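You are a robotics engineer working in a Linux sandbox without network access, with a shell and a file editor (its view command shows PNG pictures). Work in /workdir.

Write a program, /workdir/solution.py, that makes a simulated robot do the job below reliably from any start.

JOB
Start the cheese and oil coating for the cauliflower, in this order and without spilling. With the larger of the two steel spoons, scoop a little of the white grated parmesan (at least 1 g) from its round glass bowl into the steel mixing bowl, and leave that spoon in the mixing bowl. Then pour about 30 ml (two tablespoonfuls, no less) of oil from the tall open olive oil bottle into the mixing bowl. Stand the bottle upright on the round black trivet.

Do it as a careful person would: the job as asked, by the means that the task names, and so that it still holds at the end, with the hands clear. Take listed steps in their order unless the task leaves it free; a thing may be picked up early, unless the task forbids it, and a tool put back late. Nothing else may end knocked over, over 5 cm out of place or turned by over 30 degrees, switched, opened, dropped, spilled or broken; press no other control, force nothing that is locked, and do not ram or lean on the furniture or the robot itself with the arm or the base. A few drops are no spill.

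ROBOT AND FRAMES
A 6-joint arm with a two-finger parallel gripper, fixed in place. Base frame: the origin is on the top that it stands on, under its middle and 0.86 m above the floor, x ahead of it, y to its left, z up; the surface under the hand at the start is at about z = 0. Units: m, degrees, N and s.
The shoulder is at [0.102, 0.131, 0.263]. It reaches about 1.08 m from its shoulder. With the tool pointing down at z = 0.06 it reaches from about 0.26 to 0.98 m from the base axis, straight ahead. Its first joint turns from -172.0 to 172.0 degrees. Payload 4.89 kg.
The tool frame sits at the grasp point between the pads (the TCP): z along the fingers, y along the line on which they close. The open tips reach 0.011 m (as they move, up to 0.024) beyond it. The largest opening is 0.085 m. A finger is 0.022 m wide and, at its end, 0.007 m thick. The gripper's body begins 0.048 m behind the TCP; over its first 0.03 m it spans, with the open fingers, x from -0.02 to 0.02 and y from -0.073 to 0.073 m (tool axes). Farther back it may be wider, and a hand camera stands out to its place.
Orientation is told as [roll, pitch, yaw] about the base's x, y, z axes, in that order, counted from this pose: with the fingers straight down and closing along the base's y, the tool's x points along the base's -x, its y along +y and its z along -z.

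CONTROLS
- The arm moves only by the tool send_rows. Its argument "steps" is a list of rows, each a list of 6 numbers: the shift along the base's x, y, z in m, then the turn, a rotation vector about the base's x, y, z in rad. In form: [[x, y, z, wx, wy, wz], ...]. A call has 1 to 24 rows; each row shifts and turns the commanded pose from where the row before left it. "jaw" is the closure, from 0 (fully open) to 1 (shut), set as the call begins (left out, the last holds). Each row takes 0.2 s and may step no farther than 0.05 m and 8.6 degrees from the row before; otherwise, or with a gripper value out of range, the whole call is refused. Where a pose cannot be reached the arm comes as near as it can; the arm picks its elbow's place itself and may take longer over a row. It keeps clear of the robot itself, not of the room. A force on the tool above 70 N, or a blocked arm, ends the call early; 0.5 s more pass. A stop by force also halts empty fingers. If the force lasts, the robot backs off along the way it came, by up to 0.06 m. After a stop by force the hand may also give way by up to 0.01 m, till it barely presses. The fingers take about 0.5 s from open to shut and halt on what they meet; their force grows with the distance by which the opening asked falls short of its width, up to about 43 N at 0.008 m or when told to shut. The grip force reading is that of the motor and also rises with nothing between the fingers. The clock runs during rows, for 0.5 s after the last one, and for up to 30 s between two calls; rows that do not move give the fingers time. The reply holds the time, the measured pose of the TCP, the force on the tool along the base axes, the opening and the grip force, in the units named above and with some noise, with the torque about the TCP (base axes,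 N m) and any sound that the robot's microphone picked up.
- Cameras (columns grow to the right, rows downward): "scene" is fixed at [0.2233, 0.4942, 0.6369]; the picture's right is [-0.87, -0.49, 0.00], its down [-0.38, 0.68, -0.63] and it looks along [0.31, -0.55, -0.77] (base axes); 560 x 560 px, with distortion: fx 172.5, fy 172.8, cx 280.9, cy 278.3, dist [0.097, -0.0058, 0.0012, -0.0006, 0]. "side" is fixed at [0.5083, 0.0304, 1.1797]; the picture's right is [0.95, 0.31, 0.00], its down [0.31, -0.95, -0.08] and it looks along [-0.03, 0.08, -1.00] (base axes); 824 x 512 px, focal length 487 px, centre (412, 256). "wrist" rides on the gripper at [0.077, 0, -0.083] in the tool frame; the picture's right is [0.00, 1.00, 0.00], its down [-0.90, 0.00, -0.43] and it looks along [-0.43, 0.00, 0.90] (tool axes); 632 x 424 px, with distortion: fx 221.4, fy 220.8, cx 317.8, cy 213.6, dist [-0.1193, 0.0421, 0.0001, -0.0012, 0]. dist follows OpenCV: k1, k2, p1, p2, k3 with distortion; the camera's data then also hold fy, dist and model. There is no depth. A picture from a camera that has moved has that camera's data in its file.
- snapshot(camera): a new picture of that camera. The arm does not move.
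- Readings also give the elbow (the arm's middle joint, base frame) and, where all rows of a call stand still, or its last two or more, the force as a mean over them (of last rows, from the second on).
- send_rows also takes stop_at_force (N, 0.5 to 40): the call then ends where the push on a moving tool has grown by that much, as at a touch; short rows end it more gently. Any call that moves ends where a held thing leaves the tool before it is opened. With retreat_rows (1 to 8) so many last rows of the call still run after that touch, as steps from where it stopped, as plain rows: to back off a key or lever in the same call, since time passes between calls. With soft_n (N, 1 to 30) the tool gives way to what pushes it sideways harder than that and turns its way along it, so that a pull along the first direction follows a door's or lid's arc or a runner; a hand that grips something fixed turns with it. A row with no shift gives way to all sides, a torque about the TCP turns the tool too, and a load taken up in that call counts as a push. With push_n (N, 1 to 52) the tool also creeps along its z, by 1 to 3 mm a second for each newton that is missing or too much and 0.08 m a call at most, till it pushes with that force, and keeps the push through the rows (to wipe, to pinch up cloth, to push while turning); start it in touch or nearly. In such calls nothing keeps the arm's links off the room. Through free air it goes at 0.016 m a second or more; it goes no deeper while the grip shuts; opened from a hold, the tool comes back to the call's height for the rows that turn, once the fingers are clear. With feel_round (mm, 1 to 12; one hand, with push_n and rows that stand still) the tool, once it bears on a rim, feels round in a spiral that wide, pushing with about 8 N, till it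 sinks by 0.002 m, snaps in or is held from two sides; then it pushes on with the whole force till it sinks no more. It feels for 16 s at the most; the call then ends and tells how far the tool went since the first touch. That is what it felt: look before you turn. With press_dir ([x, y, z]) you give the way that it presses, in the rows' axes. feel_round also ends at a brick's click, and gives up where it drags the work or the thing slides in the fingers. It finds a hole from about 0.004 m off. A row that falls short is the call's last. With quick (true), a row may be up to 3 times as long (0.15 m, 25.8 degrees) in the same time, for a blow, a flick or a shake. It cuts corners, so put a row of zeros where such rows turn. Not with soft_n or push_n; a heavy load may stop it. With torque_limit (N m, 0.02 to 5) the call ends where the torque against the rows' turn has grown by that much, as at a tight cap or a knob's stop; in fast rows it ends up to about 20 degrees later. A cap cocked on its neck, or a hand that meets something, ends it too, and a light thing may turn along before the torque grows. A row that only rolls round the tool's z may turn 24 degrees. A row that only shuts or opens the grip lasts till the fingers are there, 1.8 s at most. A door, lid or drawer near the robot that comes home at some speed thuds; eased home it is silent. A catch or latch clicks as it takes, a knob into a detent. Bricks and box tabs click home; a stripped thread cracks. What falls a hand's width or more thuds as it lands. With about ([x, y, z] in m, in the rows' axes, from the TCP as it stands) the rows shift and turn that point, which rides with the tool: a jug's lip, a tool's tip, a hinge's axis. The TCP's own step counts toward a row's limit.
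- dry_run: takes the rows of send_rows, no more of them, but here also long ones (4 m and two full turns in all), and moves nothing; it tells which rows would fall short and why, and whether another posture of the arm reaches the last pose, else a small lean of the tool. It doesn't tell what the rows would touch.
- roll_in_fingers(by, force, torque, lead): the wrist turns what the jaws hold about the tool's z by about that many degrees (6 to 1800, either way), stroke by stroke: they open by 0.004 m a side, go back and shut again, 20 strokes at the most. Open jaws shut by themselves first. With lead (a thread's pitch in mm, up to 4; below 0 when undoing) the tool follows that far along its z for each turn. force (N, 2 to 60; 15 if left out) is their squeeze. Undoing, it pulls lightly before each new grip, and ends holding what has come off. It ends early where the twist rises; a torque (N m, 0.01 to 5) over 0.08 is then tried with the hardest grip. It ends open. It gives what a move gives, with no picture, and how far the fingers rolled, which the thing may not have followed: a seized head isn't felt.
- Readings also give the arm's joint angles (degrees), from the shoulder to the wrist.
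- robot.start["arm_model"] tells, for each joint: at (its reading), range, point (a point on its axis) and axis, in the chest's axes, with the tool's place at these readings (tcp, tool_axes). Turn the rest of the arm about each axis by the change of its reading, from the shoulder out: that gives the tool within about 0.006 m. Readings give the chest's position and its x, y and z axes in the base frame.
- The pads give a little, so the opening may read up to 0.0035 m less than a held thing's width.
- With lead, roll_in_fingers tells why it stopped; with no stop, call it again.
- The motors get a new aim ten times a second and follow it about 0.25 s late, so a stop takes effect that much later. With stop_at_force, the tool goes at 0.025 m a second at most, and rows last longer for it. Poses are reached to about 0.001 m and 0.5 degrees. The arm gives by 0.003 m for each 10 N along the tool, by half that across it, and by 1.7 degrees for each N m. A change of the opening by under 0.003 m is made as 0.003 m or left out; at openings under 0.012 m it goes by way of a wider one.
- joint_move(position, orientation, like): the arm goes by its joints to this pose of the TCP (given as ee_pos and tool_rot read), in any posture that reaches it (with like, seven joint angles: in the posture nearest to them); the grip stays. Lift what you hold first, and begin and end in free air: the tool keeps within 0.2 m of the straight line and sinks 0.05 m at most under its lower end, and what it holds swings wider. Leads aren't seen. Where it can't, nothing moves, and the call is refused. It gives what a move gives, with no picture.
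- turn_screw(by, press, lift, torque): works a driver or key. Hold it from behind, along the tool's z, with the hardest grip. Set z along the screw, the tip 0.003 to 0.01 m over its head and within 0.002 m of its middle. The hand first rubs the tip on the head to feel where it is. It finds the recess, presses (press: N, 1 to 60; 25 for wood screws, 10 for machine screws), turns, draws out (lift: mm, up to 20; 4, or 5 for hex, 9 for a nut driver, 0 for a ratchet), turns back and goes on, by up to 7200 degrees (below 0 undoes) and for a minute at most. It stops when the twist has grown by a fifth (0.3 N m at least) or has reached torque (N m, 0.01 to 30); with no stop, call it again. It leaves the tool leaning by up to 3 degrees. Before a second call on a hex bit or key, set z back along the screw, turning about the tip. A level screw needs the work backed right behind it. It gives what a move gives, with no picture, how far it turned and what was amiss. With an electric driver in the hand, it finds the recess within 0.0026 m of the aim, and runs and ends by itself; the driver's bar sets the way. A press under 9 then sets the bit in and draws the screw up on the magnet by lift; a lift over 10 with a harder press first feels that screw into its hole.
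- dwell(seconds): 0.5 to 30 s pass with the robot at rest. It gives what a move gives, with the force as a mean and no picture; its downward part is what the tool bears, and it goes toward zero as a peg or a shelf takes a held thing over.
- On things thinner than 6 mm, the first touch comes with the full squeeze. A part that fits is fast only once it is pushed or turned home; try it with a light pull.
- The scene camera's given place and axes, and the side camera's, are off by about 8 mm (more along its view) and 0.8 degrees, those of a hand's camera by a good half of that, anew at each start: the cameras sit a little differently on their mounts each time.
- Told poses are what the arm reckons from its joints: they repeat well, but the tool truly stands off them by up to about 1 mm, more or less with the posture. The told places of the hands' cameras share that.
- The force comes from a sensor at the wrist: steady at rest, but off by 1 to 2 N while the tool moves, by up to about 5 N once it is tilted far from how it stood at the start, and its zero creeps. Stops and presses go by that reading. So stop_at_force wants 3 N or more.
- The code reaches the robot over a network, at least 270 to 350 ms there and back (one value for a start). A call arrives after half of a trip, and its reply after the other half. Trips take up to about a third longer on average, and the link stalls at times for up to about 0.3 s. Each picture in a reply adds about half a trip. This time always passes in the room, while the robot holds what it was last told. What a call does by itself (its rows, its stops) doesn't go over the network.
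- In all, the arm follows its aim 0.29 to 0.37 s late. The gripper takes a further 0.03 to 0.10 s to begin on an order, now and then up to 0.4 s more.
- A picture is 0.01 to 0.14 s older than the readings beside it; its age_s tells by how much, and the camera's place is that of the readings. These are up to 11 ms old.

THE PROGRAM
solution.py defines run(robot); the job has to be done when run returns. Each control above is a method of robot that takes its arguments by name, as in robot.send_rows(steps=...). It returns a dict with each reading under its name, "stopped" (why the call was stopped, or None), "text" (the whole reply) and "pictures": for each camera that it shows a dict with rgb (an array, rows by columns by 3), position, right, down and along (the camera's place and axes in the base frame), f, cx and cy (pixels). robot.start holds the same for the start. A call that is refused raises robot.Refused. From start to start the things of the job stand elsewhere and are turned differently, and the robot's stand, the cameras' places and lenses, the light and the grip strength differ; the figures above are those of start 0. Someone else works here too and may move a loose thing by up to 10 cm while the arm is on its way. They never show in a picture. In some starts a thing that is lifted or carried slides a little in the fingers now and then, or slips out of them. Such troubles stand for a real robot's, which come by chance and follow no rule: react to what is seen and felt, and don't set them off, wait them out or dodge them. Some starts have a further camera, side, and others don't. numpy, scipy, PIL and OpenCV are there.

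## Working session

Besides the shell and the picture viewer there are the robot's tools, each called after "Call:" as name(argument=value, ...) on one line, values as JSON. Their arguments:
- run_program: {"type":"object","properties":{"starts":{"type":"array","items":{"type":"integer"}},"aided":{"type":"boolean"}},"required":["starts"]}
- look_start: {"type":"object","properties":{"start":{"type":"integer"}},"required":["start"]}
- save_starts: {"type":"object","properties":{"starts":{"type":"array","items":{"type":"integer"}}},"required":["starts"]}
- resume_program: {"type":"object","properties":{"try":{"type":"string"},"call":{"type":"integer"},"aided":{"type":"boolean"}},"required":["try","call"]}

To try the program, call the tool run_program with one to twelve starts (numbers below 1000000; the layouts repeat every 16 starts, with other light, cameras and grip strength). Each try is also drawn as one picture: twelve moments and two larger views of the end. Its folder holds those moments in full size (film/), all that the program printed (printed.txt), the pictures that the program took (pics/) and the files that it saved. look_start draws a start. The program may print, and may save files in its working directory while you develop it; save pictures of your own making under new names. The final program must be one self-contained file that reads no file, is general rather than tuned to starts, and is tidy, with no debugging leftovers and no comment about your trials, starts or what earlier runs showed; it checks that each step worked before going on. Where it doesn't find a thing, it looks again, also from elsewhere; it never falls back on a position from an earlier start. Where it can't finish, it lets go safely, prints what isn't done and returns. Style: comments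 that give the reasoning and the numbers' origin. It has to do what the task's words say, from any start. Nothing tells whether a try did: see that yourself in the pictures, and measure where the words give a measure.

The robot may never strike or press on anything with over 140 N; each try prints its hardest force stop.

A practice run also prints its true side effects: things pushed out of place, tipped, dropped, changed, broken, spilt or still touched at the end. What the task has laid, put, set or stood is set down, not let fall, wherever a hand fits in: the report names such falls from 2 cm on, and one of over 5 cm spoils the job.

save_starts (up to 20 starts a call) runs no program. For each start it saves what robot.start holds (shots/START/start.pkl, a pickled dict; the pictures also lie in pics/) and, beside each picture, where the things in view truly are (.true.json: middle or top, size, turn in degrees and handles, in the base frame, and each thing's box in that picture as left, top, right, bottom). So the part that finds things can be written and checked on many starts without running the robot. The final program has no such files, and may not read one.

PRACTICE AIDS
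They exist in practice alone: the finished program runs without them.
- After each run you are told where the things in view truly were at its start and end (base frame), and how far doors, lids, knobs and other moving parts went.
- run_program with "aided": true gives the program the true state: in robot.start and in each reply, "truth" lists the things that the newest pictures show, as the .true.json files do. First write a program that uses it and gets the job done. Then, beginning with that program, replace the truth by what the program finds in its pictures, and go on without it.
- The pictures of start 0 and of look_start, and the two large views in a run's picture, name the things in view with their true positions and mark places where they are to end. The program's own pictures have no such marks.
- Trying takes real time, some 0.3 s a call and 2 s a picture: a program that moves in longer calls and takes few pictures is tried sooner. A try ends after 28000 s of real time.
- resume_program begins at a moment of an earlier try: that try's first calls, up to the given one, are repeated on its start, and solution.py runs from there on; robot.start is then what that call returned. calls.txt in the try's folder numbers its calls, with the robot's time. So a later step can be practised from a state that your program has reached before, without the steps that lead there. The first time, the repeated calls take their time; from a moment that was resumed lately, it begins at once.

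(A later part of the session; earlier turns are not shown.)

```bash
cd /workdir/dev; sed -n 1,345p p3_job.py
```

```text
# ---------------------------------------------------------------- moving and looking among the things

SEARCH = 0.13                                 # a thing may have been moved by 0.1 m since it was last seen
WORKSPACE = np.array([0.62, 0.0, 0.0]), 0.85  # middle and half side of a square over what the arm reaches
SIZES = {'mixing bowl': (BOWL_RADIUS, BOWL_HEIGHT), 'parmesan': (GLASS_RADIUS, GLASS_HEIGHT),
         'trivet': (TRIVET_RADIUS, TRIVET_HEIGHT), 'cauliflower': (CAULIFLOWER_RADIUS, CAULIFLOWER_HEIGHT),
         'bottle': (0.04, BOTTLE_HEIGHT), 'spoon': (SPOON_TIP[0], SPOON_TIP[2])}
ROBOT_FOOT = [(0.02, 0.0, 0.19, 0.11), (0.06, 0.0, 0.075, 0.33)]    # its plate and its column
ROOMY = 0.08                                  # a gap beyond this is worth no detour
# The wall and tall things stand 0.3 m or more behind the things of the job, and 0.65 m or more from
# the base. So the arm stays within a fence: 0.22 m round those things, and 0.6 m round the base.
FENCE_SIDES, FENCE_MARGIN, FENCE_RADIUS = heading(np.arange(0, 360, 15)), 0.22, 0.6
DOWNWARD = [fingers_down(azimuth, lean) for azimuth in range(0, 360, 20) for lean in (-15, 0, 15)]
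ATTEMPTS = 8
inverse = np.linalg.inv


def spoon_posts(spoon):
    return [(x, y, radius, z + radius) for x, y, z, radius in carried(spoon, WRAPS['spoon'])]


class Worker:
    """The arm with its camera, what it holds, where each thing was last seen, and what is left to do."""

    def __init__(self, robot):
        self.robot, self.arm = robot, Arm(robot)
        self.mount, self.places, self.overview = np.eye(4), {}, []
        self.fence = np.full(len(FENCE_SIDES), np.inf)
        self.load, self.grip = None, np.eye(4)            # the held thing, and the tool's pose in its frame
        self.todo = ['cheese into the bowl', 'spoon left in the bowl', 'oil into the bowl', 'bottle on the trivet']
        self.look()

    def place(self, name):
        return flat(self.places[name][:3, 3])

    def held(self):
        return self.arm.tool @ inverse(self.grip)

    def done(self, step):
        self.todo = [other for other in self.todo if other != step]

    def blocking(self):
        return hand_parts(self.arm.gap) + [apply(inverse(self.grip), part) for part in HIDES.get(self.load, [])]

    def look(self):
        self.picture = self.robot.snapshot(camera='wrist')['pictures']['wrist']
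        self.view = View(self.picture, self.mount, self.arm.tool, self.blocking())
        return self.view

    def view_of_load(self, **options):
        """The last picture again, without the mask over the held thing."""
        return View(self.picture, self.mount, self.view.tool, hand_parts(self.arm.gap), **options)

    def posts(self, without):
        """Upright cylinders round the robot's foot, the spoon and all that stands taller than the clutter."""
        posts = list(ROBOT_FOOT)
        for name in set(self.places) - {self.load, *without}:
            if name == 'spoon':
                posts += spoon_posts(self.places[name])
            elif SIZES[name][1] > CLUTTER:
                posts.append((*self.place(name)[:2], *SIZES[name]))
        return posts

    def swept(self, path):
        """Balls that wrap arm, hand and load along a path; None if the joints cannot follow it."""
        balls = [hand_balls(self.arm.gap)] + ([carried(inverse(self.grip), WRAPS[self.load])] if self.load else [])
        angles = [joints_for(T, self.arm.posture) for T in path]
        if any(q is None for q in angles) or np.abs(np.diff(angles, axis=0)).max(initial=0) > 90:
            return None
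        return np.vstack([np.vstack([links(q)[1], carried(T, np.vstack(balls))]) for T, q in zip(path, angles)])

    def room(self, path, without=(), floor=CLUTTER):
        """The least gap that is kept along a path; -1 if it is out of reach."""
        balls = self.swept(path)
        if balls is None:
            return -1.0
        return min(clearance(balls, self.posts(without), floor), np.min(self.fence - balls[:, :3] @ FENCE_SIDES.T - balls[:, 3:]))

    def route(self, goal):
        """The lowest way to the goal that is as roomy as its ends, else the roomiest; None if all are tight.

        Evenly turning joints need not keep a load level, so ways that tip it by 10 degrees more are out.
        """
        start, routes = self.arm.aim, []
        at_start = self.room([start])
        wanted = min(at_start, self.room([goal]), ROOMY) - 0.005
        for height, inward in ((0, 0), (0.2, 0), (0.28, 0), (0.36, 0), (0.44, 0), (0.3, 0.12), (0.44, 0.12)):
            up, over = (shifted(T, max(height - T[2, 3], 0) * UP - inward * flat(T[:3, 3])) for T in (start, goal))
            path = line(start, up)[1:] + swing(up, over, self.arm.posture)[1:] + line(over, goal)[1:]
            tilts = [tilt_of(T @ inverse(self.grip)) for T in path]
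            gap = -1 if self.load and max(tilts) > max(tilts[0], tilts[-1]) + 10 else self.room(path)
            if gap > max(wanted, 0):
                return path
            routes.append((path, gap))
        path, gap = best_of(routes)
        return path if gap > max(min(wanted, 0), -1) else None

    def travel(self, goal):
        path = self.route(goal)
        if path is None:
            raise NoRoom('there is no clear way for the arm')
        self.arm.go(path, speed=0.15 if self.load else 0.22)

    def choose(self, options, path_of, cost=lambda option: 0, **rules):
        """The option whose path has most room, less its cost; 100 degrees of joint travel cost 0.01 m."""
        merits = []
        for option in options:
            path = path_of(option)
            gap = self.room(path, **rules)
            if gap > -0.01:                   # balls and cylinders are at least that much too big
                travel = np.abs(joints_for(path[0], self.arm.posture) - self.arm.joints).max()
                merits.append((option, min(gap, 0.035) - 1e-4 * travel - cost(option)))
        if not merits:
            raise NoRoom('no pose of the arm has room for the next move')
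        return best_of(merits)[0]

    def survey(self):
        """Sweep the camera over the table from well above the bottle, and find the big things roughly.

        The hand stays within the fence's radius. Its height and lean alternate, for the calibration.
        """
        self.arm.go([shifted(self.arm.aim, (0.45 - self.arm.aim[2, 3]) * UP)])
        for azimuths in (np.linspace(70, -70, 6), np.linspace(-84, 84, 7)):
            self.overview = [self.look()]
            for count, azimuth in enumerate(azimuths):
                radius, height, lean = (0.5, 0.43, 12) if count % 2 else (0.45, 0.48, 0)
                self.travel(pose(radius * heading(azimuth) + height * UP, fingers_down(azimuth, lean)))
                self.overview.append(self.look())
            calibrate(self.overview, self.mount)
            for name in [name for name in FINDERS if name not in self.places]:
                found, score = FINDERS[name][0](self.overview, *WORKSPACE)
                if score > FINDERS[name][1]:
                    self.places[name] = found
            if len(self.places) == len(FINDERS):
                break
        else:
            raise Trouble('not found: ' + ', '.join(set(FINDERS) - set(self.places)))
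        extents = np.array([self.place(name) for name in FINDERS]) @ FENCE_SIDES.T
        self.fence = np.maximum(extents.max(0) + FENCE_MARGIN, FENCE_RADIUS)
        self.mind_cauliflower(self.overview)

    def mind_cauliflower(self, views):
        """It is the one tall thing that lies near enough to the parmesan for the hand to meet it."""
        found, score = find_cauliflower(views, self.place('parmesan'), 0.3)
        if score > 0.6:
            self.places['cauliflower'] = found

    def look_at(self, centre, radius, attitudes, near, tried=(), heights=(0.2, 0.26, 0.32)):
        """Take a picture from a new pose in which a round patch shows past hand and load.

        Of such poses, sharp views count, and nearness to the pose that the work will start from.
        """
        patch = centre + np.vstack([size * heading(np.arange(0, 360, 24)) for size in (radius / 2, radius, radius + 0.04)])
        ticks = np.linspace(-0.3, 0.3, 11)
        eyes = box(ticks, ticks, heights)
        stands = np.array([pose(centre + eye - axes @ CAMERA, axes) for axes in attitudes for eye in eyes])
        in_tool = np.einsum('nji,nmj->nmi', stands[:, :3, :3], patch - stands[:, None, :3, 3])
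        free = self.view.free_of([apply(self.view.tool, part) for part in self.blocking()])
        shown = read(free, self.view.pixels(apply(self.view.tool, in_tool))).mean(1)
        sharpness = np.tile(eyes[:, 2] / (eyes * eyes).sum(1), len(attitudes))      # 5 at best
        aligned = np.einsum('nij,ij->n', stands[:, :3, :3], near[:3, :3])           # 3 when alike, -1 when opposed
        merit = shown + 0.04 * sharpness + 0.03 * aligned - 0.5 * np.linalg.norm(stands[:, :3, 3] - near[:3, 3], axis=1)
        for T in stands[np.argsort(-merit)[:len(stands) // 3]]:
            eye = apply(T, CAMERA)
            if (all(np.linalg.norm(eye - view.told[:3, 3]) > 0.1 for view in tried)
                    and self.room([T]) > 0.025 and self.route(T)):
                self.travel(T)
                return self.look()
        raise NoRoom('there is no place to look from')

    def locate(self, name, near, attitudes=None):
        """Find a thing again close up, right before it is worked on. One that has moved gets a second look.

        Unless attitudes are given, the hand only turns about the upright, which keeps its load level.
        """
        (finder, least), (radius, height), tried = FINDERS[name], SIZES[name], []
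        attitudes = attitudes or [turn(UP, by) @ near[:3, :3] for by in range(-60, 61, 15)]
        for _ in range(5):
            view = self.look_at(self.place(name) + height * UP, radius + 0.03 * len(tried), attitudes, near, tried)
            found, score = finder([view], self.place(name), SEARCH + 0.04 * len(tried))
            if score < least:
                tried.append(view)
                continue
            moved = np.linalg.norm(flat(found[:3, 3]) - self.place(name))
            self.places[name] = found
            if moved < 0.03:
                return
        raise Trouble(f'the {name} was not found')

    def still_there(self, name):
        """Whether the last picture shows the thing's rim, or an arc of it, where it was. It refines the place."""
        found, score = fit_rim([self.view], name, self.place(name), enough=0.15)
        if score > RIM_SHOWS:
            self.places[name] = found
        return score > RIM_SHOWS

    def take(self, name, grip, least, most):
        """Shut the fingers and check by their opening that the thing is between them."""
        self.arm.grip(0)
        if not least < self.arm.gap < most:
            raise Mishap(f'the fingers shut to {1000 * self.arm.gap:.0f} mm, which is not the {name}')
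        self.load, self.grip, self.arm.holding = name, grip, True
        self.places[name] = self.held()

    def let_go(self, opening):
        self.places[self.load], self.load, self.arm.holding = self.held(), None, False
        self.arm.grip(opening)

    def still_holds(self):
        """After a mishap: give the fingers time to shut again, then tell by their opening."""
        self.arm.holding = False
        self.arm.rest(1.0)
        if self.load and self.arm.gap < EMPTY:
            self.places[self.load], self.load = standing(self.held()[:3, 3], azimuth_of(self.held()[:3, 0])), None
        self.arm.holding = bool(self.load)
        return self.arm.holding


# ---------------------------------------------------------------- the cheese

# The spoon balances about 0.01 m ahead of its middle. The pads take the handle just behind the
# middle, where it is 8 mm wide and arches 10 mm over the table, their tips 1.5 mm over the table.
SPOON_HOLD, SPOON_OPENING = -0.012, 0.032
SPOON_GRIP = pose(SPOON_HOLD * X + 0.0023 * UP - TIP_REACH * fingers_down(180, -4)[:, 2], fingers_down(180, -4))
# The tip's paths: m ahead of the bowl's middle, m over the table, and the spoon's pitch in degrees.
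# Scooping enters steeply to clear the rim, sweeps just over the glass floor and levels up the far wall.
DIVE = [(0.02, 0.1, 0), (0.0, 0.08, 30), (-0.015, 0.06, 55), (-0.015, 0.035, 55)]
SCOOP = [DIVE[-1], (-0.008, 0.011, 52), (0.006, 0.008, 42), (0.02, 0.01, 32), (0.031, 0.021, 24), (0.036, 0.036, 17),
         (0.036, 0.052, 8), (0.03, 0.066, 0), DIVE[0]]
# Grated cheese clings to a steep spoon, so it is tipped to 80 degrees with the tip under the rim.
# Drawing the tip back keeps the camera, which then hangs low, off the far rim.
DUMP = [(0.025, 0.125, 0), (0.02, 0.1, 0), (0.015, 0.07, 25), (-0.012, 0.06, 60), (-0.033, 0.064, 80)]
# It is let go with its tip on the floor and its handle as near the rim as the fingers allow.
LEAVE = [DUMP[-1], (0.0, 0.03, 55), (0.008, 0.009, 50)]
SPOONFUL = 0.014


def spoon_path(worker, bowl, azimuth, keys):
    keys = np.array(keys)
    marks = np.linspace(0, len(keys) - 1, 3 * len(keys) - 2)
    rows = np.column_stack([np.interp(marks, np.arange(len(keys)), column) for column in keys.T])
    return [spoon_at(worker.place(bowl), azimuth, *row) @ worker.grip for row in rows]


def over_spoon(spoon):
    """The tool's pose 0.1 m over its grip on a spoon that lies level at that pose's place."""
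    return shifted(standing(spoon[:3, 3], azimuth_of(spoon[:3, 0])) @ SPOON_GRIP, 0.1 * UP)


def search_spoon(worker, around):
    """Find the large spoon round a place or further out. Returns the bowl that it leans in, or None.

    It is too thin to be told from other utensils in the survey's far views.
    """
    for spot in [around, around, *(around + 0.25 * heading(np.arange(0, 360, 60)))]:
        worker.places.pop('spoon', None)
        try:
            view = worker.look_at(spot, 0.18, DOWNWARD, pose(spot + 0.25 * UP, worker.arm.aim[:3, :3]), heights=(0.32, 0.38))
            guesses = [(None, *hit) for hit in lying_spoons([view], spot, 0.25)[:2] if hit[1] > 0.4]
            for bowl in LEANING:
                if np.linalg.norm(worker.place(bowl) - spot) < 0.2:
                    guess, score = leaning_spoon([view], bowl, worker.place(bowl))
                    guesses += [(bowl, guess, 2 * score)] * (score > 0.25)
            for bowl, guess, _ in sorted(guesses, key=lambda hit: -hit[2]):
                views = []
                for side in (1, -1):          # from both sides of the handle, which gives its height
                    near = shifted(over_spoon(guess), side * 0.08 * flat(guess[:3, 1]))
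                    views.append(worker.look_at(guess[:3, 3], SPOON_TIP[0], DOWNWARD, near, views))
                spoon, score = leaning_spoon(views, bowl, worker.place(bowl)) if bowl else spoon_in_space(views, guess, view)
                if score > (LEANS if bowl else LIES):
                    worker.places['spoon'] = spoon
                    return bowl
        except NoRoom:
            continue
    raise Trouble('the large spoon was not found')


def gauge_spoon(worker):
    """Measure how the spoon sits in the pads, and return the length of the heap on it."""
    worker.look()
    view = worker.view_of_load(softness=1.2)  # so near, its edge is broad and mottled
    spoon, score = held_spoon(view, view.tool @ inverse(SPOON_GRIP), worker.held(), on_spoon(SPOON_HOLD))
    if score < HELD:
        raise Mishap('the spoon is not seen in the fingers')
    worker.grip = inverse(spoon) @ view.tool
    return heap_on(view, spoon)


def pick_spoon(worker):
    arm = worker.arm

    def descent(twist):
        """The last joint has a gap in its range; the closing fingers undo a small twist or a roll."""
        spoon = worker.places['spoon']
        azimuth, pitch, _ = Rotation.from_matrix(spoon[:3, :3]).as_euler('ZYX', degrees=True)
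        axes = turn(UP, azimuth + twist) @ turn(Y, pitch)
        grasp = pose(apply(spoon, on_spoon(SPOON_HOLD)) - axes @ on_spoon(SPOON_HOLD), axes) @ SPOON_GRIP
        return line(shifted(grasp, 0.085 * UP), grasp)

    twist = worker.choose((0, 6, -6, 12, -12, 18, -18), descent, lambda twist: abs(twist) / 100,
                          without=['spoon', 'mixing bowl'], floor=-1)
    worker.travel(descent(twist)[0])
    spoon, score = fit_spoon([worker.look()], worker.places['spoon'], [0.001, 0.001, 0, 0.7, 0, 0])
    if score < LIES and tilt_of(spoon) < 10:  # in a bowl, too little of it shows for this check
        raise Mishap('the spoon is no longer where it lay')
    path = descent(twist)
    arm.go(path[:-1], speed=0.1, stop_at_force=8 if tilt_of(spoon) else None)
    arm.follow(path[-1:], speed=0.025, stop_at_force=8)
    worker.take('spoon', SPOON_GRIP, EMPTY, 0.014)
    arm.go([shifted(arm.aim, 0.1 * UP)], speed=0.08)
    gauge_spoon(worker)


def bring_over(worker, bowl, keys, cost):
    """Carry the spoon to the start of a path in a bowl. Returns the path's azimuth and the heap's length."""
    def plan():
        return worker.choose(range(0, 360, 10), lambda azimuth: spoon_path(worker, bowl, azimuth, keys), cost,
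                             without=[bowl], floor=-1)

    for _ in range(3):
        worker.locate(bowl, spoon_path(worker, bowl, plan(), keys)[0])
        if bowl == 'parmesan':
            worker.mind_cauliflower([worker.view])
        azimuth = plan()
        worker.travel(spoon_path(worker, bowl, azimuth, keys)[0])
        heap = gauge_spoon(worker)
        if worker.still_there(bowl):
            return azimuth, heap
    raise Trouble(f'the {bowl} does not show under the spoon')


def scoop(worker):
    """Scoop till there is a spoonful; each new stroke goes 1.5 mm deeper, and beside the old furrows."""
    furrows = []
    for deeper in (0, 0.0015, 0.003, 0.0045):
        azimuth, _ = bring_over(worker, 'parmesan', DIVE + SCOOP,
                                lambda azimuth: 0.02 * sum(abs(wrap(azimuth - old, 180)) < 45 for old in furrows))
        furrows.append(azimuth)
        worker.arm.go(spoon_path(worker, 'parmesan', azimuth, DIVE), speed=0.1)
        worker.arm.go([shifted(T, -deeper * UP) for T in spoon_path(worker, 'parmesan', azimuth, SCOOP)], speed=0.04, spin=13)
        if gauge_spoon(worker) >= SPOONFUL:
            return
    raise Trouble('too little cheese stays on the spoon')
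```

```bash
cd /workdir/dev; sed -n 345,680p p3_job.py
```

```text
    raise Trouble('too little cheese stays on the spoon')


def leave_in_bowl(worker):
    """Tip the cheese off the spoon, if that is still to do, and stand the spoon in the mixing bowl."""
    def in_the_way(azimuth):
        """The handle will stand out over the rim, so it should be 0.05 m clear of the work with the bottle."""
        spoon = spoon_at(worker.place('mixing bowl'), azimuth, *LEANING['mixing bowl'])
        return 0.5 * max(0.05 - clearance(later, spoon_posts(spoon), floor=-1), 0)

    arm, later = worker.arm, space_for_oil(worker)
    azimuth, heap = bring_over(worker, 'mixing bowl', DUMP + LEAVE, in_the_way)
    if 'cheese into the bowl' in worker.todo and heap < 0.7 * SPOONFUL:
        raise Mishap('the cheese is no longer on the spoon')
    path = spoon_path(worker, 'mixing bowl', azimuth, DUMP)
    arm.go(path[:7], speed=0.08, spin=25)
    worker.done('cheese into the bowl')       # it is under the rim now, and stays there with the spoon
    arm.go(path[7:], speed=0.08, spin=25)
    for _ in range(3):
        if gauge_spoon(worker) < 0.3 * SPOONFUL:
            break
        arm.send([shifted(path[-1], by * UP) for by in (0.02, 0, 0.02, 0, 0.02, 0)])
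    arm.go(spoon_path(worker, 'mixing bowl', azimuth, LEAVE), speed=0.04, spin=20)
    worker.let_go(SPOON_OPENING)
    arm.go([shifted(arm.aim, 0.02 * UP - 0.06 * arm.aim[:3, 2])], speed=0.08)
    worker.locate('mixing bowl', arm.aim, DOWNWARD)
    spoon, score = leaning_spoon([worker.view], 'mixing bowl', worker.place('mixing bowl'))
    if score < LEANS:
        raise Mishap('the spoon is not seen in the mixing bowl')
    worker.places['spoon'] = spoon


def add_cheese(worker):
    # Utensils are laid out where the work is, so the search begins amid bowl, trivet and bottle.
    arm, around = worker.arm, np.mean([worker.place(name) for name in ('mixing bowl', 'trivet', 'bottle')], 0)
    for _ in range(ATTEMPTS):
        try:
            if not worker.load:
                arm.grip(SPOON_OPENING)
                if search_spoon(worker, around) == 'mixing bowl' and 'cheese into the bowl' not in worker.todo:
                    break
                pick_spoon(worker)
            if 'cheese into the bowl' in worker.todo:
                scoop(worker)
            leave_in_bowl(worker)
            break
        except Mishap as mishap:
            print('Trying again:', mishap)
            if not worker.still_holds():
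                arm.grip(SPOON_OPENING)
            around = worker.place('spoon')
            arm.go([shifted(arm.aim, max(0.16 - arm.aim[2, 3], 0.02) * UP)], speed=0.08)
    else:
        raise Trouble('the spoon keeps getting away')
    worker.done('spoon left in the bowl')


# ---------------------------------------------------------------- the oil

# The pads take the bottle at its middle of mass, so that it does not twist in them. With the
# fingers dipped, the wrist clears the mixing bowl and the camera sees the oil over the label.
GRIP_HEIGHT = 0.12
FOOT_HEIGHT = 0.135                           # while pouring: the lower knuckle then clears the clutter
WANTED, LEAST = 34.5, 32.0                    # ml: 30, and a margin for the measure's error


def find_oil(worker):
    """Views from the left, the right and the middle give the bottle's pose, its labels and the oil's level."""
    for attempt in range(3):
        views, radial = [], azimuth_of(worker.place('bottle') - SHOULDER)
        for aside in (40, -40, 0):
            def stand(share, distance):
                axes = fingers_level(radial + share * aside, 50 - CAMERA_LEAN)
                sight = cos(50) * heading(radial + share * aside) - sin(50) * UP
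                return pose(worker.place('bottle') + 0.1 * UP - (distance + 0.05 * attempt) * sight - axes @ CAMERA, axes)

            stands = (stand(share, distance) for share in (1, 0.75, 0.5, 0.25) for distance in (0.43, 0.5))
            T = next((T for T in stands if worker.room([T]) > 0.025 and worker.route(T)), None)
            if T is not None:
                worker.travel(T)
                views.append(worker.look())
        bottle, score = find_bottle(views, worker.place('bottle'), SEARCH + 0.06 * attempt) if views else (None, 0)
        if score > FINDERS['bottle'][1]:
            on_trivet = np.linalg.norm(bottle[:3, 3] - worker.place('trivet')) < TRIVET_RADIUS
            bottle = worker.places['bottle'] = facing_label(views, shifted(bottle, on_trivet * TRIVET_HEIGHT * UP))
            return oil_level([(view, bottle) for view in views], 0.09, 0.195)[0]
    raise Trouble('no upright bottle was found')


def measure_bottle(worker):
    """Measure how the bottle sits in the pads: it can slide down between them, and pitch."""
    worker.look()
    view, fits = worker.view_of_load(), []
    for slide in np.arange(0, 0.15, 0.008):
        fits.append(fit_bottle([view], worker.held() @ pose(-slide * UP, np.eye(3)), [0.002, 0.001, 0.003, 0, 1, 0],
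                               worker.grip[:3, 3] + slide * UP))
        if fits[-1][1] > 0.36:
            break
    bottle, score = best_of(fits)
    worker.grip = inverse(bottle) @ view.tool
    return view, bottle, score


def gauge_bottle(worker):
    view, bottle, score = measure_bottle(worker)
    if score < STANDS or abs(worker.grip[2, 3] - GRIP_HEIGHT) > 0.012:
        raise Mishap('the bottle has slid in the fingers')
    return view, bottle


def bottle_grip(option):
    face, _, short, dip = option
    return pose(GRIP_HEIGHT * UP - short * heading(face), fingers_level(face, dip))


def approach(worker, option):
    """The tool's way to the bottle, from 0.15 m off, and on up with it."""
    grasp = worker.places['bottle'] @ pose(np.zeros(3), turn(UP, option[1])) @ bottle_grip(option)
    back = -flat(grasp[:3, 2])
    return [shifted(grasp, 0.11 * UP + 0.15 * back), *line(shifted(grasp, 0.03 * UP + 0.085 * back), grasp, 4),
            shifted(grasp, 0.02 * UP), shifted(grasp, 0.11 * UP + 0.03 * back)]


def plan_grip(worker):
    """Which face the hand comes to, how far askew, how far short of the axis it stops, and its dip.

    A face without a label shows the oil best. The other three help at the edge of the arm's reach;
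    the closing pads then turn the bottle square.
    """
    options = [(face, askew, short, dip) for face in (0, 90, 180, 270) for askew in range(-28, 29, 7)
               for short, dip in ((0, 10), (0.012, 10), (0.012, 0))]
    return worker.choose(options, lambda option: approach(worker, option), without=['bottle'],
                         cost=lambda o: 0.006 * (o[0] == 180) + 0.003 * (o[0] == 0) + abs(o[1]) / 700 + o[2] - o[3] / 500)


def take_bottle(worker):
    arm, option = worker.arm, plan_grip(worker)
    for stage in (0, 1):                      # it may be moved meanwhile, so the hand looks twice as it nears
        worker.travel(approach(worker, option)[stage])
        bottle, score = fit_bottle([worker.look()], worker.places['bottle'], [0.002, 0.002, 0, 1, 0, 0])
        if score < STANDS:
            raise Mishap('the bottle is no longer where it stood')
        worker.places['bottle'] = bottle
    _, *path, raised, lifted = approach(worker, option)
    arm.go(path, speed=0.06)
    worker.take('bottle', bottle_grip(option), 0.055, 0.066)
    arm.go([raised], speed=0.03)
    gauge_bottle(worker)
    arm.go([lifted], speed=0.08)
    gauge_bottle(worker)


def holding_bottle(worker, foot, azimuth, roll=0.0):
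    """The tool's pose with the bottle's foot there, the fingers along the azimuth, rolled about them."""
    axes = turn(UP, azimuth) @ turn(X, roll) @ turn(UP, -azimuth_of(worker.grip[:3, 2]))
    return pose(foot, axes) @ worker.grip


def tilting(worker, way, tilts):
    """Tool poses that roll the bottle about its foot's height, the mouth staying over the bowl.

    The stream carries on a little, so the mouth stays 10 mm short of the middle.
    """
    azimuth, side, higher = way
    return [holding_bottle(worker, worker.place('mixing bowl') + (FOOT_HEIGHT + higher) * UP
                           + (BOTTLE_HEIGHT + 0.01) * sin(tilt) * heading(azimuth + 90 * side), azimuth, side * tilt)
            for tilt in tilts]


def plan_pour(worker):
    """The way to tilt: the fingers' azimuth, the side, and how much higher it must be to clear the spoon."""
    radial = azimuth_of(worker.place('mixing bowl') - SHOULDER)
    ways = [(radial + by, side, higher) for by in range(-80, 81, 8) for side in (-1, 1) for higher in (0, 0.04)]
    return worker.choose(ways, lambda way: tilting(worker, way, range(0, 91, 10)),
                         lambda way: 1.5e-4 * abs(way[0] - radial) + 0.7 * way[2], floor=0)


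def space_for_oil(worker):
    """Balls round all that taking the bottle and pouring will sweep, planned ahead on a copy of the worker."""
    ahead = copy(worker)
    ahead.arm, ahead.load = copy(worker.arm), None
    ahead.arm.posture, ahead.arm.gap = FLIPPED, FULL_OPENING
    ahead.places = {name: T for name, T in worker.places.items() if name != 'spoon'}
    balls = [np.zeros((1, 4))]
    with suppress(NoRoom):                    # closer looks may still show a way
        balls.append(ahead.swept(approach(ahead, plan_grip(ahead))))
    ahead.load, ahead.grip = 'bottle', bottle_grip((0, 0, 0, 10))
    with suppress(NoRoom):
        balls.append(ahead.swept(tilting(ahead, plan_pour(ahead), range(0, 91, 10))))
    return np.vstack(balls)


def come_to_pour(worker):
    """Carry the bottle over the mixing bowl, and return the way to tilt it."""
    before = worker.place('mixing bowl')
    worker.locate('mixing bowl', tilting(worker, plan_pour(worker), [0])[0])
    if np.linalg.norm(worker.place('mixing bowl') - before) > 0.015:      # then the spoon has moved with it
        worker.places['spoon'] = leaning_spoon([worker.view], 'mixing bowl', worker.place('mixing bowl'))[0]
    way = plan_pour(worker)
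    worker.travel(tilting(worker, way, [0])[0])
    return way


def pour_portion(worker, way, oil, portion):
    """Tilt, wait for the portion to run out, and come upright again. Tells whether the bowl was there."""
    arm, volume = worker.arm, oil.volumes[-1]
    tilt = oil.tilt_for(volume, oil.excess_for(portion))
    try:
        arm.go(tilting(worker, way, np.linspace(0, tilt - 7, 10)), speed=0.15, spin=25)
        gauge_bottle(worker)
        if not worker.still_there('mixing bowl'):
            return False
        arm.send(tilting(worker, way, tilt - np.array([5, 3, 1.5, 0.5, 0, 0])))
        end = arm.reply['time'] + oil.seconds_for(portion, tilt_of(worker.held()))
        while end - arm.reply['time'] > 3.0:
            arm.rest(1.0)
        still = max(0, round((end - arm.reply['time']) / 0.2))
        arm.send([arm.aim] * still + tilting(worker, way, tilt - np.array([2, 6, 11, 15])))
        return True
    finally:                                  # whatever happened, the flow has to stop
        arm.holding = False
        arm.go(tilting(worker, way, np.linspace(tilt_of(worker.held()), 0, 10)), speed=0.15, spin=25)
        arm.holding = True


def pour(worker, oil, level):
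    """Pour in portions, and measure after each by how much the level in the upright bottle has sunk."""
    def gauge(lowest, highest):
        worker.arm.rest(1.4)                  # the oil settles
        oil.volumes.append(oil.volume(oil_level([gauge_bottle(worker)], lowest, highest)[0]))

    way = come_to_pour(worker)
    gauge(level - 0.004, level + 0.004)
    for _ in range(ATTEMPTS):
        if oil.poured() >= LEAST:
            return worker.done('oil into the bowl')
        portion = min(WANTED - oil.poured(), 20)
        if pour_portion(worker, way, oil, portion):
            gauge(oil.level(oil.volumes[-1] - 2.5 * portion - 5), oil.level(oil.volumes[-1] + 3))
        else:
            way = come_to_pour(worker)
    raise Trouble(f'only {oil.poured():.0f} ml of oil ran out')


def set_down(worker, down):
    """Lower the held thing to that tool pose till it bears, then open. Tells whether anything bore it."""
    arm = worker.arm
    if apart(arm.aim, down)[0] > 0.06:
        worker.travel(shifted(down, 0.08 * UP))
    arm.go([shifted(down, 0.012 * UP)], speed=0.08)
    if arm.follow([shifted(down, -0.008 * UP)], speed=0.012, stop_at_force=5):
        return False
    worker.let_go(FULL_OPENING)
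    return True


def back_off(worker):
    """Draw the open fingers away from the bottle."""
    arm = worker.arm
    arm.grip(FULL_OPENING)
    arm.go([shifted(arm.aim, 0.03 * UP - 0.085 * flat(arm.aim[:3, 2]))], speed=0.06)


def set_on_trivet(worker):
    def descent(azimuth):
        down = holding_bottle(worker, worker.place('trivet') + TRIVET_HEIGHT * UP, azimuth)
        return line(shifted(down, 0.08 * UP), down) + [shifted(down, 0.03 * UP - 0.085 * heading(azimuth))]

    def plan():
        radial = azimuth_of(worker.place('trivet') - SHOULDER)
        return descent(worker.choose(radial + np.arange(-50, 51, 10), descent, lambda azimuth: 1e-4 * abs(azimuth - radial),
                                     floor=-1))

    for _ in range(3):
        worker.locate('trivet', plan()[0])
        gauge_bottle(worker)
        if set_down(worker, plan()[-2]):
            break
        worker.arm.go([shifted(worker.arm.aim, 0.09 * UP)], speed=0.08)
    else:
        raise Trouble('the bottle does not meet the trivet')
    back_off(worker)
    stands = fit_bottle([worker.look()], worker.places['bottle'], [0.002, 0.002, 0.002, 1, 0, 0])[1] > STANDS
    aim = worker.arm.aim
    worker.locate('trivet', aim, [fingers_level(azimuth_of(aim[:3, 2]), dip) for dip in (10, 25, 40)])
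    if not stands or np.linalg.norm(worker.place('bottle') - worker.place('trivet')) > TRIVET_RADIUS - 0.045:
        raise Mishap('the bottle does not stand wholly on the trivet')


def add_oil(worker):
    arm, oil = worker.arm, Oil()
    arm.grip(FULL_OPENING)
    radial = azimuth_of(worker.place('bottle') - SHOULDER)
    worker.travel(pose(0.55 * heading(radial) + 0.45 * UP, fingers_down(radial)))
    arm.change_posture(pose(0.62 * heading(radial) + 0.47 * UP, fingers_level(radial, 20)), FLIPPED)
    for _ in range(ATTEMPTS):
        try:
            if worker.load:                   # it has slid: stand it where it stood, to take it anew
                measure_bottle(worker)
                set_down(worker, worker.places['bottle'] @ worker.grip)
                back_off(worker)
            level = find_oil(worker)
            take_bottle(worker)
            if 'oil into the bowl' in worker.todo:
                pour(worker, oil, level)
            set_on_trivet(worker)
            return worker.done('bottle on the trivet')
        except Mishap as mishap:
            print('Trying again:', mishap)
            if not worker.still_holds():
                back_off(worker)
    raise Trouble('the bottle keeps getting away')


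def give_up(worker):
    """Put what is held back where it was taken from, and lift the hand clear."""
    arm = worker.arm
    if worker.still_holds():
        if not set_down(worker, worker.places[worker.load] @ worker.grip):
            arm.follow([shifted(arm.aim, -0.03 * UP)], speed=0.012, stop_at_force=5)
            worker.let_go(FULL_OPENING)
        arm.go([shifted(arm.aim, 0.02 * UP - 0.085 * arm.aim[:3, 2])], speed=0.06)


def run(robot):
    worker = Worker(robot)
    try:
        worker.survey()
        add_cheese(worker)
        add_oil(worker)
    except (Trouble, robot.Refused) as trouble:
        print(f"Stopped: {trouble}. Not done: {', '.join(worker.todo)}.")
        try:
            give_up(worker)
        except (Trouble, robot.Refused) as trouble:
            print(f'The hand could not be cleared: {trouble}.')
```

```bash
cd /workdir/dev; cat wrap.py x1.py x_drop.py mk.sh lib.py
```

```text
# ---- DEV WRAPPER
import builtins, pickle, sys as _sys, time as _time, warnings, traceback as _tb
warnings.filterwarnings('ignore')
np.set_printoptions(precision=4, suppress=True, linewidth=200)
_L = open('log.txt', 'w'); _T0 = _time.time()
def log(*a): builtins.print(*a, file=_L, flush=True)
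def print(*a): log('PRINT', *a); builtins.print(*a)
def _who():
    f = _sys._getframe(2); names = []
    while f: names.append(f.f_code.co_name); f = f.f_back
    return [n for n in names if n not in ('g', 'look', 'send', 'follow', 'go', 'w', 'look_at', '_run_code', 'rest', 'measure_bottle', 'run', '<module>')][:2]
_NAMES = {'mixing bowl': 'small mixing bowl', 'parmesan': 'parmesan bowl', 'trivet': 'trivet', 'bottle': 'olive oil bottle', 'spoon': 'spoon', 'cauliflower': 'cauliflower'}
class _Proxy:
    def __init__(s, r): s._r = r; s.start = r.start; s.Refused = r.Refused; s.n = 0; s.last = r.start; s.truth = {}; s._t(r.start); pickle.dump(dict(r.start, last={a: b for a, b in r.start.items() if a not in ('pictures', 'truth')}), open('v000_start.pkl', 'wb'))
    def _t(s, rep):
        for t in rep.get('truth', []):
            o = s.truth.get(t['name'])
            if o and t['name'] in ('small mixing bowl', 'parmesan bowl', 'trivet', 'cauliflower') and np.linalg.norm(np.subtract(o['centre'], t['centre'])) > 0.002: log('   !!MOVED', t['name'], o['centre'], t['centre'])
            s.truth[t['name']] = t
    def __getattr__(s, name):
        f = getattr(s._r, name)
        def g(**k):
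            s.n += 1; who = _who()
            try: rep = f(**k)
            except s._r.Refused as e:
                log('#%d %s REFUSED %s' % (s.n, name, e)); raise
            s._t(rep)
            if name == 'snapshot':
                d = dict(rep); d['last'] = {a: b for a, b in s.last.items() if a not in ('pictures', 'truth')}
                d['state'] = dict(mount=WORKER.mount.copy(), load=WORKER.load, grip=WORKER.grip.copy(), places=dict(WORKER.places))
                pickle.dump(d, open('v%03d_%s.pkl' % (s.n, '-'.join(who)), 'wb')); log('#%d snap %s' % (s.n, who))
            elif 'ee_pos' in rep:
                s.last = rep
                log('#%d %s %s%s t=%.1f real=%d p=%s q=%s F=%s gap=%s %s %s' % (s.n, who[0], name[:5], len(k['steps']) if 'steps' in k else '', rep['time'], _time.time() - _T0, rep['ee_pos'], [int(x) for x in rep['joint angles']], rep.get('mean force', rep['force']), rep['finger_gap'], rep['stopped'] or '', rep.get('sound', '')))
            return rep
        return g
def _vs(name, T):
    t = PROXY.truth.get(_NAMES[name])
    if not t: return str(T[:3, 3])
    c = apply(T, np.array([0, 0, t['size'][2] / 2]))
    e = Rotation.from_matrix(T[:3, :3]).as_euler('ZYX', degrees=True)
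    return '%s err=%s yaw %.0f/%s pitch,roll %.0f,%.0f/%s' % (np.round(T[:3, 3], 3), np.round(1000 * (c - t['centre'])).astype(int), e[0], t.get('yaw'), e[1], e[2], t.get('tilt'))
_depth = [0]
def _spy(f, name, label):
    def w(*a, **k):
        t = _time.process_time(); _depth[0] += 1
        try: r = f(*a, **k)
        finally: _depth[0] -= 1
        if _depth[0] == 0:
            if name is None: log('   ', label, np.round(r, 4))
            else:
                for T, sc in (r[:2] if isinstance(r, list) else [r]): log('   ', label, '%.2f' % sc, _vs(a[1] if name == 'RIM' else name, T), 'cpu %.1f' % (_time.process_time() - t))
        return r
    return w
for _n in list(FINDERS): FINDERS[_n] = (_spy(FINDERS[_n][0], _n, 'find ' + _n), FINDERS[_n][1])
for _f, _n in (('fit_spoon', 'spoon'), ('fit_bottle', 'bottle'), ('find_bottle', 'bottle'), ('lying_spoons', 'spoon'), ('leaning_spoon', 'spoon'), ('find_cauliflower', 'cauliflower'), ('oil_level', None), ('heap_on', None), ('calibrate', None), ('held_spoon', 'spoon'), ('spoon_in_space', 'spoon'), ('fit_rim', 'RIM')):
    if _f in globals(): globals()[_f] = _spy(globals()[_f], _n, _f)
_init, _choose = Worker.__init__, Worker.choose
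def _init2(s, robot):
    global WORKER
    WORKER = s; _init(s, robot)
def _choose2(s, options, path_of, *a, **r):
    o = _choose(s, options, path_of, *a, **r); log('    choose', o, 'room %.3f' % s.room(path_of(o), **{k: v for k, v in r.items() if k != 'cost'})); return o
Worker.__init__, Worker.choose = _init2, _choose2
import os as _os
START = int(_os.getcwd().split('start')[-1].split('/')[0] or 0) if 'start' in _os.getcwd() else 0
#EXTRA
_run = run
def run(robot):
    global PROXY
    PROXY = _Proxy(robot)
    try: _run(PROXY)
    except Exception: log(_tb.format_exc()); raise
    log('mount', WORKER.mount[:3, 3] * 1000)
def inject_drop(where, nth, open_to=0.7, rows=3):
    """practice only: open the fingers after the nth call made from function `where` while holding"""
    seen = [0]; _send = Arm.send
    def send(s, poses, **o):
        r = _send(s, poses, **o)
        names = []; f = _sys._getframe(1)
        while f: names.append(f.f_code.co_name); f = f.f_back
        if s.holding and all(w in names for w in where.split('+')):
            seen[0] += 1
            if seen[0] == nth:
                log('   >>> INJECTED DROP', where, nth)
                s.robot.send_rows(steps=[[0] * 6] * rows, jaw=open_to); s.note(s.robot.send_rows(steps=[[0] * 6] * 3, jaw=1.0))
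                raise Mishap('injected')
        return r
    Arm.send = send
if 208 <= START <= 213:
    _leave, _pick = leave_in_bowl, pick_spoon
    def pick_spoon(w):
        w.free_spot = w.place('spoon'); _pick(w)
    def fake(w):
        SIZES['real'] = SIZES['mixing bowl']; w.places['real'] = w.places['mixing bowl']; w.places['mixing bowl'] = standing(w.free_spot)
    def unfake(w): w.places['mixing bowl'] = w.places.pop('real')
    def leave_in_bowl(w):
        fake(w)
        az = w.choose(range(0, 360, 10), lambda a: spoon_path(w, 'mixing bowl', a, DUMP), without=['mixing bowl'], floor=-1)
        path = spoon_path(w, 'mixing bowl', az, DUMP); w.travel(path[0]); gauge_spoon(w)
        w.arm.go(path, speed=0.08, spin=25); gauge_spoon(w); w.arm.go(path[::-1]); unfake(w); w.done('cheese into the bowl'); _leave(w)
    PLANS = [[(90, 2), (60, 3), (75, 0.4)], [(60, 2), (100, 0.4), (45, 4)], [(75, 3), (45, 2), (110, 0.4)]][START % 3]
    def pour(w, oil, level):
        fake(w); w.still_there = lambda n: True
        def gauge(lo, hi):
            w.arm.rest(1.4); oil.volumes.append(oil.volume(oil_level([gauge_bottle(w)], lo, hi)[0]))
        way = plan_pour(w); w.travel(tilting(w, way, [0])[0]); gauge(level - 0.004, level + 0.004)
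        for excess, hold in PLANS:
            def secs(p, tilt):
                log('   CAL vol %.1f tilt %.2f excess %.1f hold %.1f' % (oil.volumes[-1], tilt, oil.volumes[-1] - np.interp(tilt, oil.tilts, oil.kept), hold)); return hold
            oil.excess_for = lambda p: excess; oil.seconds_for = secs
            pour_portion(w, way, oil, 0); gauge(oil.level(oil.volumes[-1] - 45), oil.level(oil.volumes[-1] + 3))
            log('   CAL got %.1f total %.1f' % (oil.volumes[-2] - oil.volumes[-1], oil.poured()))
        print('measured', round(oil.poured(), 1)); unfake(w); w.done('oil into the bowl')
else:
    add_oil = lambda w: None
    inject_drop(*{214: ('pick_spoon', 1), 215: ('scoop+travel', 1), 216: ('scoop', 3), 217: ('scoop', 5), 218: ('leave_in_bowl+travel', 2), 219: ('scoop+travel', 2)}[START])
def inject_drop(where, nth, open_to=0.7, rows=3):
    """practice only: open the fingers after the nth call made from function `where` while holding"""
    seen = [0]; _send = Arm.send
    def send(s, poses, **o):
        r = _send(s, poses, **o)
        names = []; f = _sys._getframe(1)
        while f: names.append(f.f_code.co_name); f = f.f_back
        if s.holding and all(w in names for w in where.split('+')):
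            seen[0] += 1
            if seen[0] == nth:
                log('   >>> INJECTED DROP', where, nth)
                s.robot.send_rows(steps=[[0] * 6] * rows, jaw=open_to); s.note(s.robot.send_rows(steps=[[0] * 6] * 3, jaw=1.0))
                raise Mishap('injected')
        return r
    Arm.send = send
#!/bin/bash
# ./mk.sh final | ./mk.sh [extra.py]
cd /workdir/dev
if [ "$1" = final ]; then cat p1_arm.py p2_vis.py p3_job.py > ../solution.py
else cat p1_arm.py p2_vis.py p3_job.py > ../solution.py; sed "/^#EXTRA/r ${1:-/dev/null}" wrap.py >> ../solution.py; fi
python3 -m py_compile ../solution.py && wc -l ../solution.py
import pickle,glob,sys,time,warnings,os
warnings.filterwarnings('ignore')
exec(open('/workdir/dev/p1_arm.py').read()+open('/workdir/dev/p2_vis.py').read())
np.set_printoptions(precision=4, suppress=True, linewidth=200)
sys.path.insert(0,'/workdir/dev'); from mos import mosaic
def tool_of(r): return pose(r['ee_pos'],Rotation.from_euler('xyz', r['tool_rot'], degrees=True).as_matrix() @ TOOL_AT_ZERO)
def load(f,mount,extra=(),soft=.7):
    d=pickle.load(open(f,'rb')); r=d['last']
    v=View(d['pictures']['wrist'],mount,tool_of(r),hand_parts(r['finger_gap'])+list(extra),soft); v.truth={t['name']:t for t in d.get('truth',[])}; v.file=f; v.last=r
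    return v
def views(d,tag,mount): return [load(f,mount) for f in sorted(glob.glob(d+'/v*_'+tag+'.pkl'))]
def truth(vs):
    t={}
    for v in vs: t.update(v.truth)
    return t
DIRS=sorted(glob.glob('/workdir/runs/01[23]_start*'))
def mount_of(d):
    f=d+'/mount.npy'
    if not os.path.exists(f):
        m=np.eye(4); calibrate(views(d,'survey',m),m); np.save(f,m)
    return np.load(f)
def bgr(v): return v.rgb[:,:,::-1].astype(np.uint8).copy()
def show(ims,cols,sc=1,names=None): cv2.imwrite('/workdir/pics/m.png',mosaic(ims,cols,sc,names))
def dots(im,px,col=(0,0,255),sc=1):
    for p in px.reshape(-1,2): cv2.circle(im,(int((p[0]+.5)*sc*16-8),int((p[1]+.5)*sc*16-8)),12,col,-1,cv2.LINE_AA,4)
    return im
def loadv(f,at_load=True,mount=None,soft=.7):
    d=pickle.load(open(f,'rb')); st=d.get('state'); r=d['last']
    if st is None: st=dict(mount=np.eye(4),load=None,grip=np.eye(4),places={})
    extra=[] if at_load or not st['load'] else [apply(np.linalg.inv(st['grip']),p) for p in HIDES[st['load']]]
    v=load(f,st['mount'] if mount is None else mount,extra,soft); v.state=st; v.held=v.tool@np.linalg.inv(st['grip']); return v
def files(pat): return sorted(glob.glob('/workdir/runs/'+pat))
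def crop(v,x0,x1,y0,y1,sc,marks=()):
    im=cv2.resize(bgr(v)[y0:y1,x0:x1],None,fx=sc,fy=sc,interpolation=cv2.INTER_CUBIC)
    for px,col in marks: dots(im,px-[x0,y0],col,sc)
    return im
def tag(f): return f.split('/')[-2][-8:]+'/'+f.split('/')[-1][:-4][:22]

def serr(T,v,name='spoon'):
    t=v.truth.get(name)
    if not t: return '-'
    e=Rotation.from_matrix(T[:3,:3]).as_euler('ZYX',degrees=True)
    return 'err%s ypr %.0f,%.0f,%.0f/%s,%s'%(np.round(1e3*(apply(T,np.array([0,0,t['size'][2]/2 if name!='spoon' else .009]))-t['centre'])).astype(int),*e,t.get('yaw'),t.get('tilt'))
```

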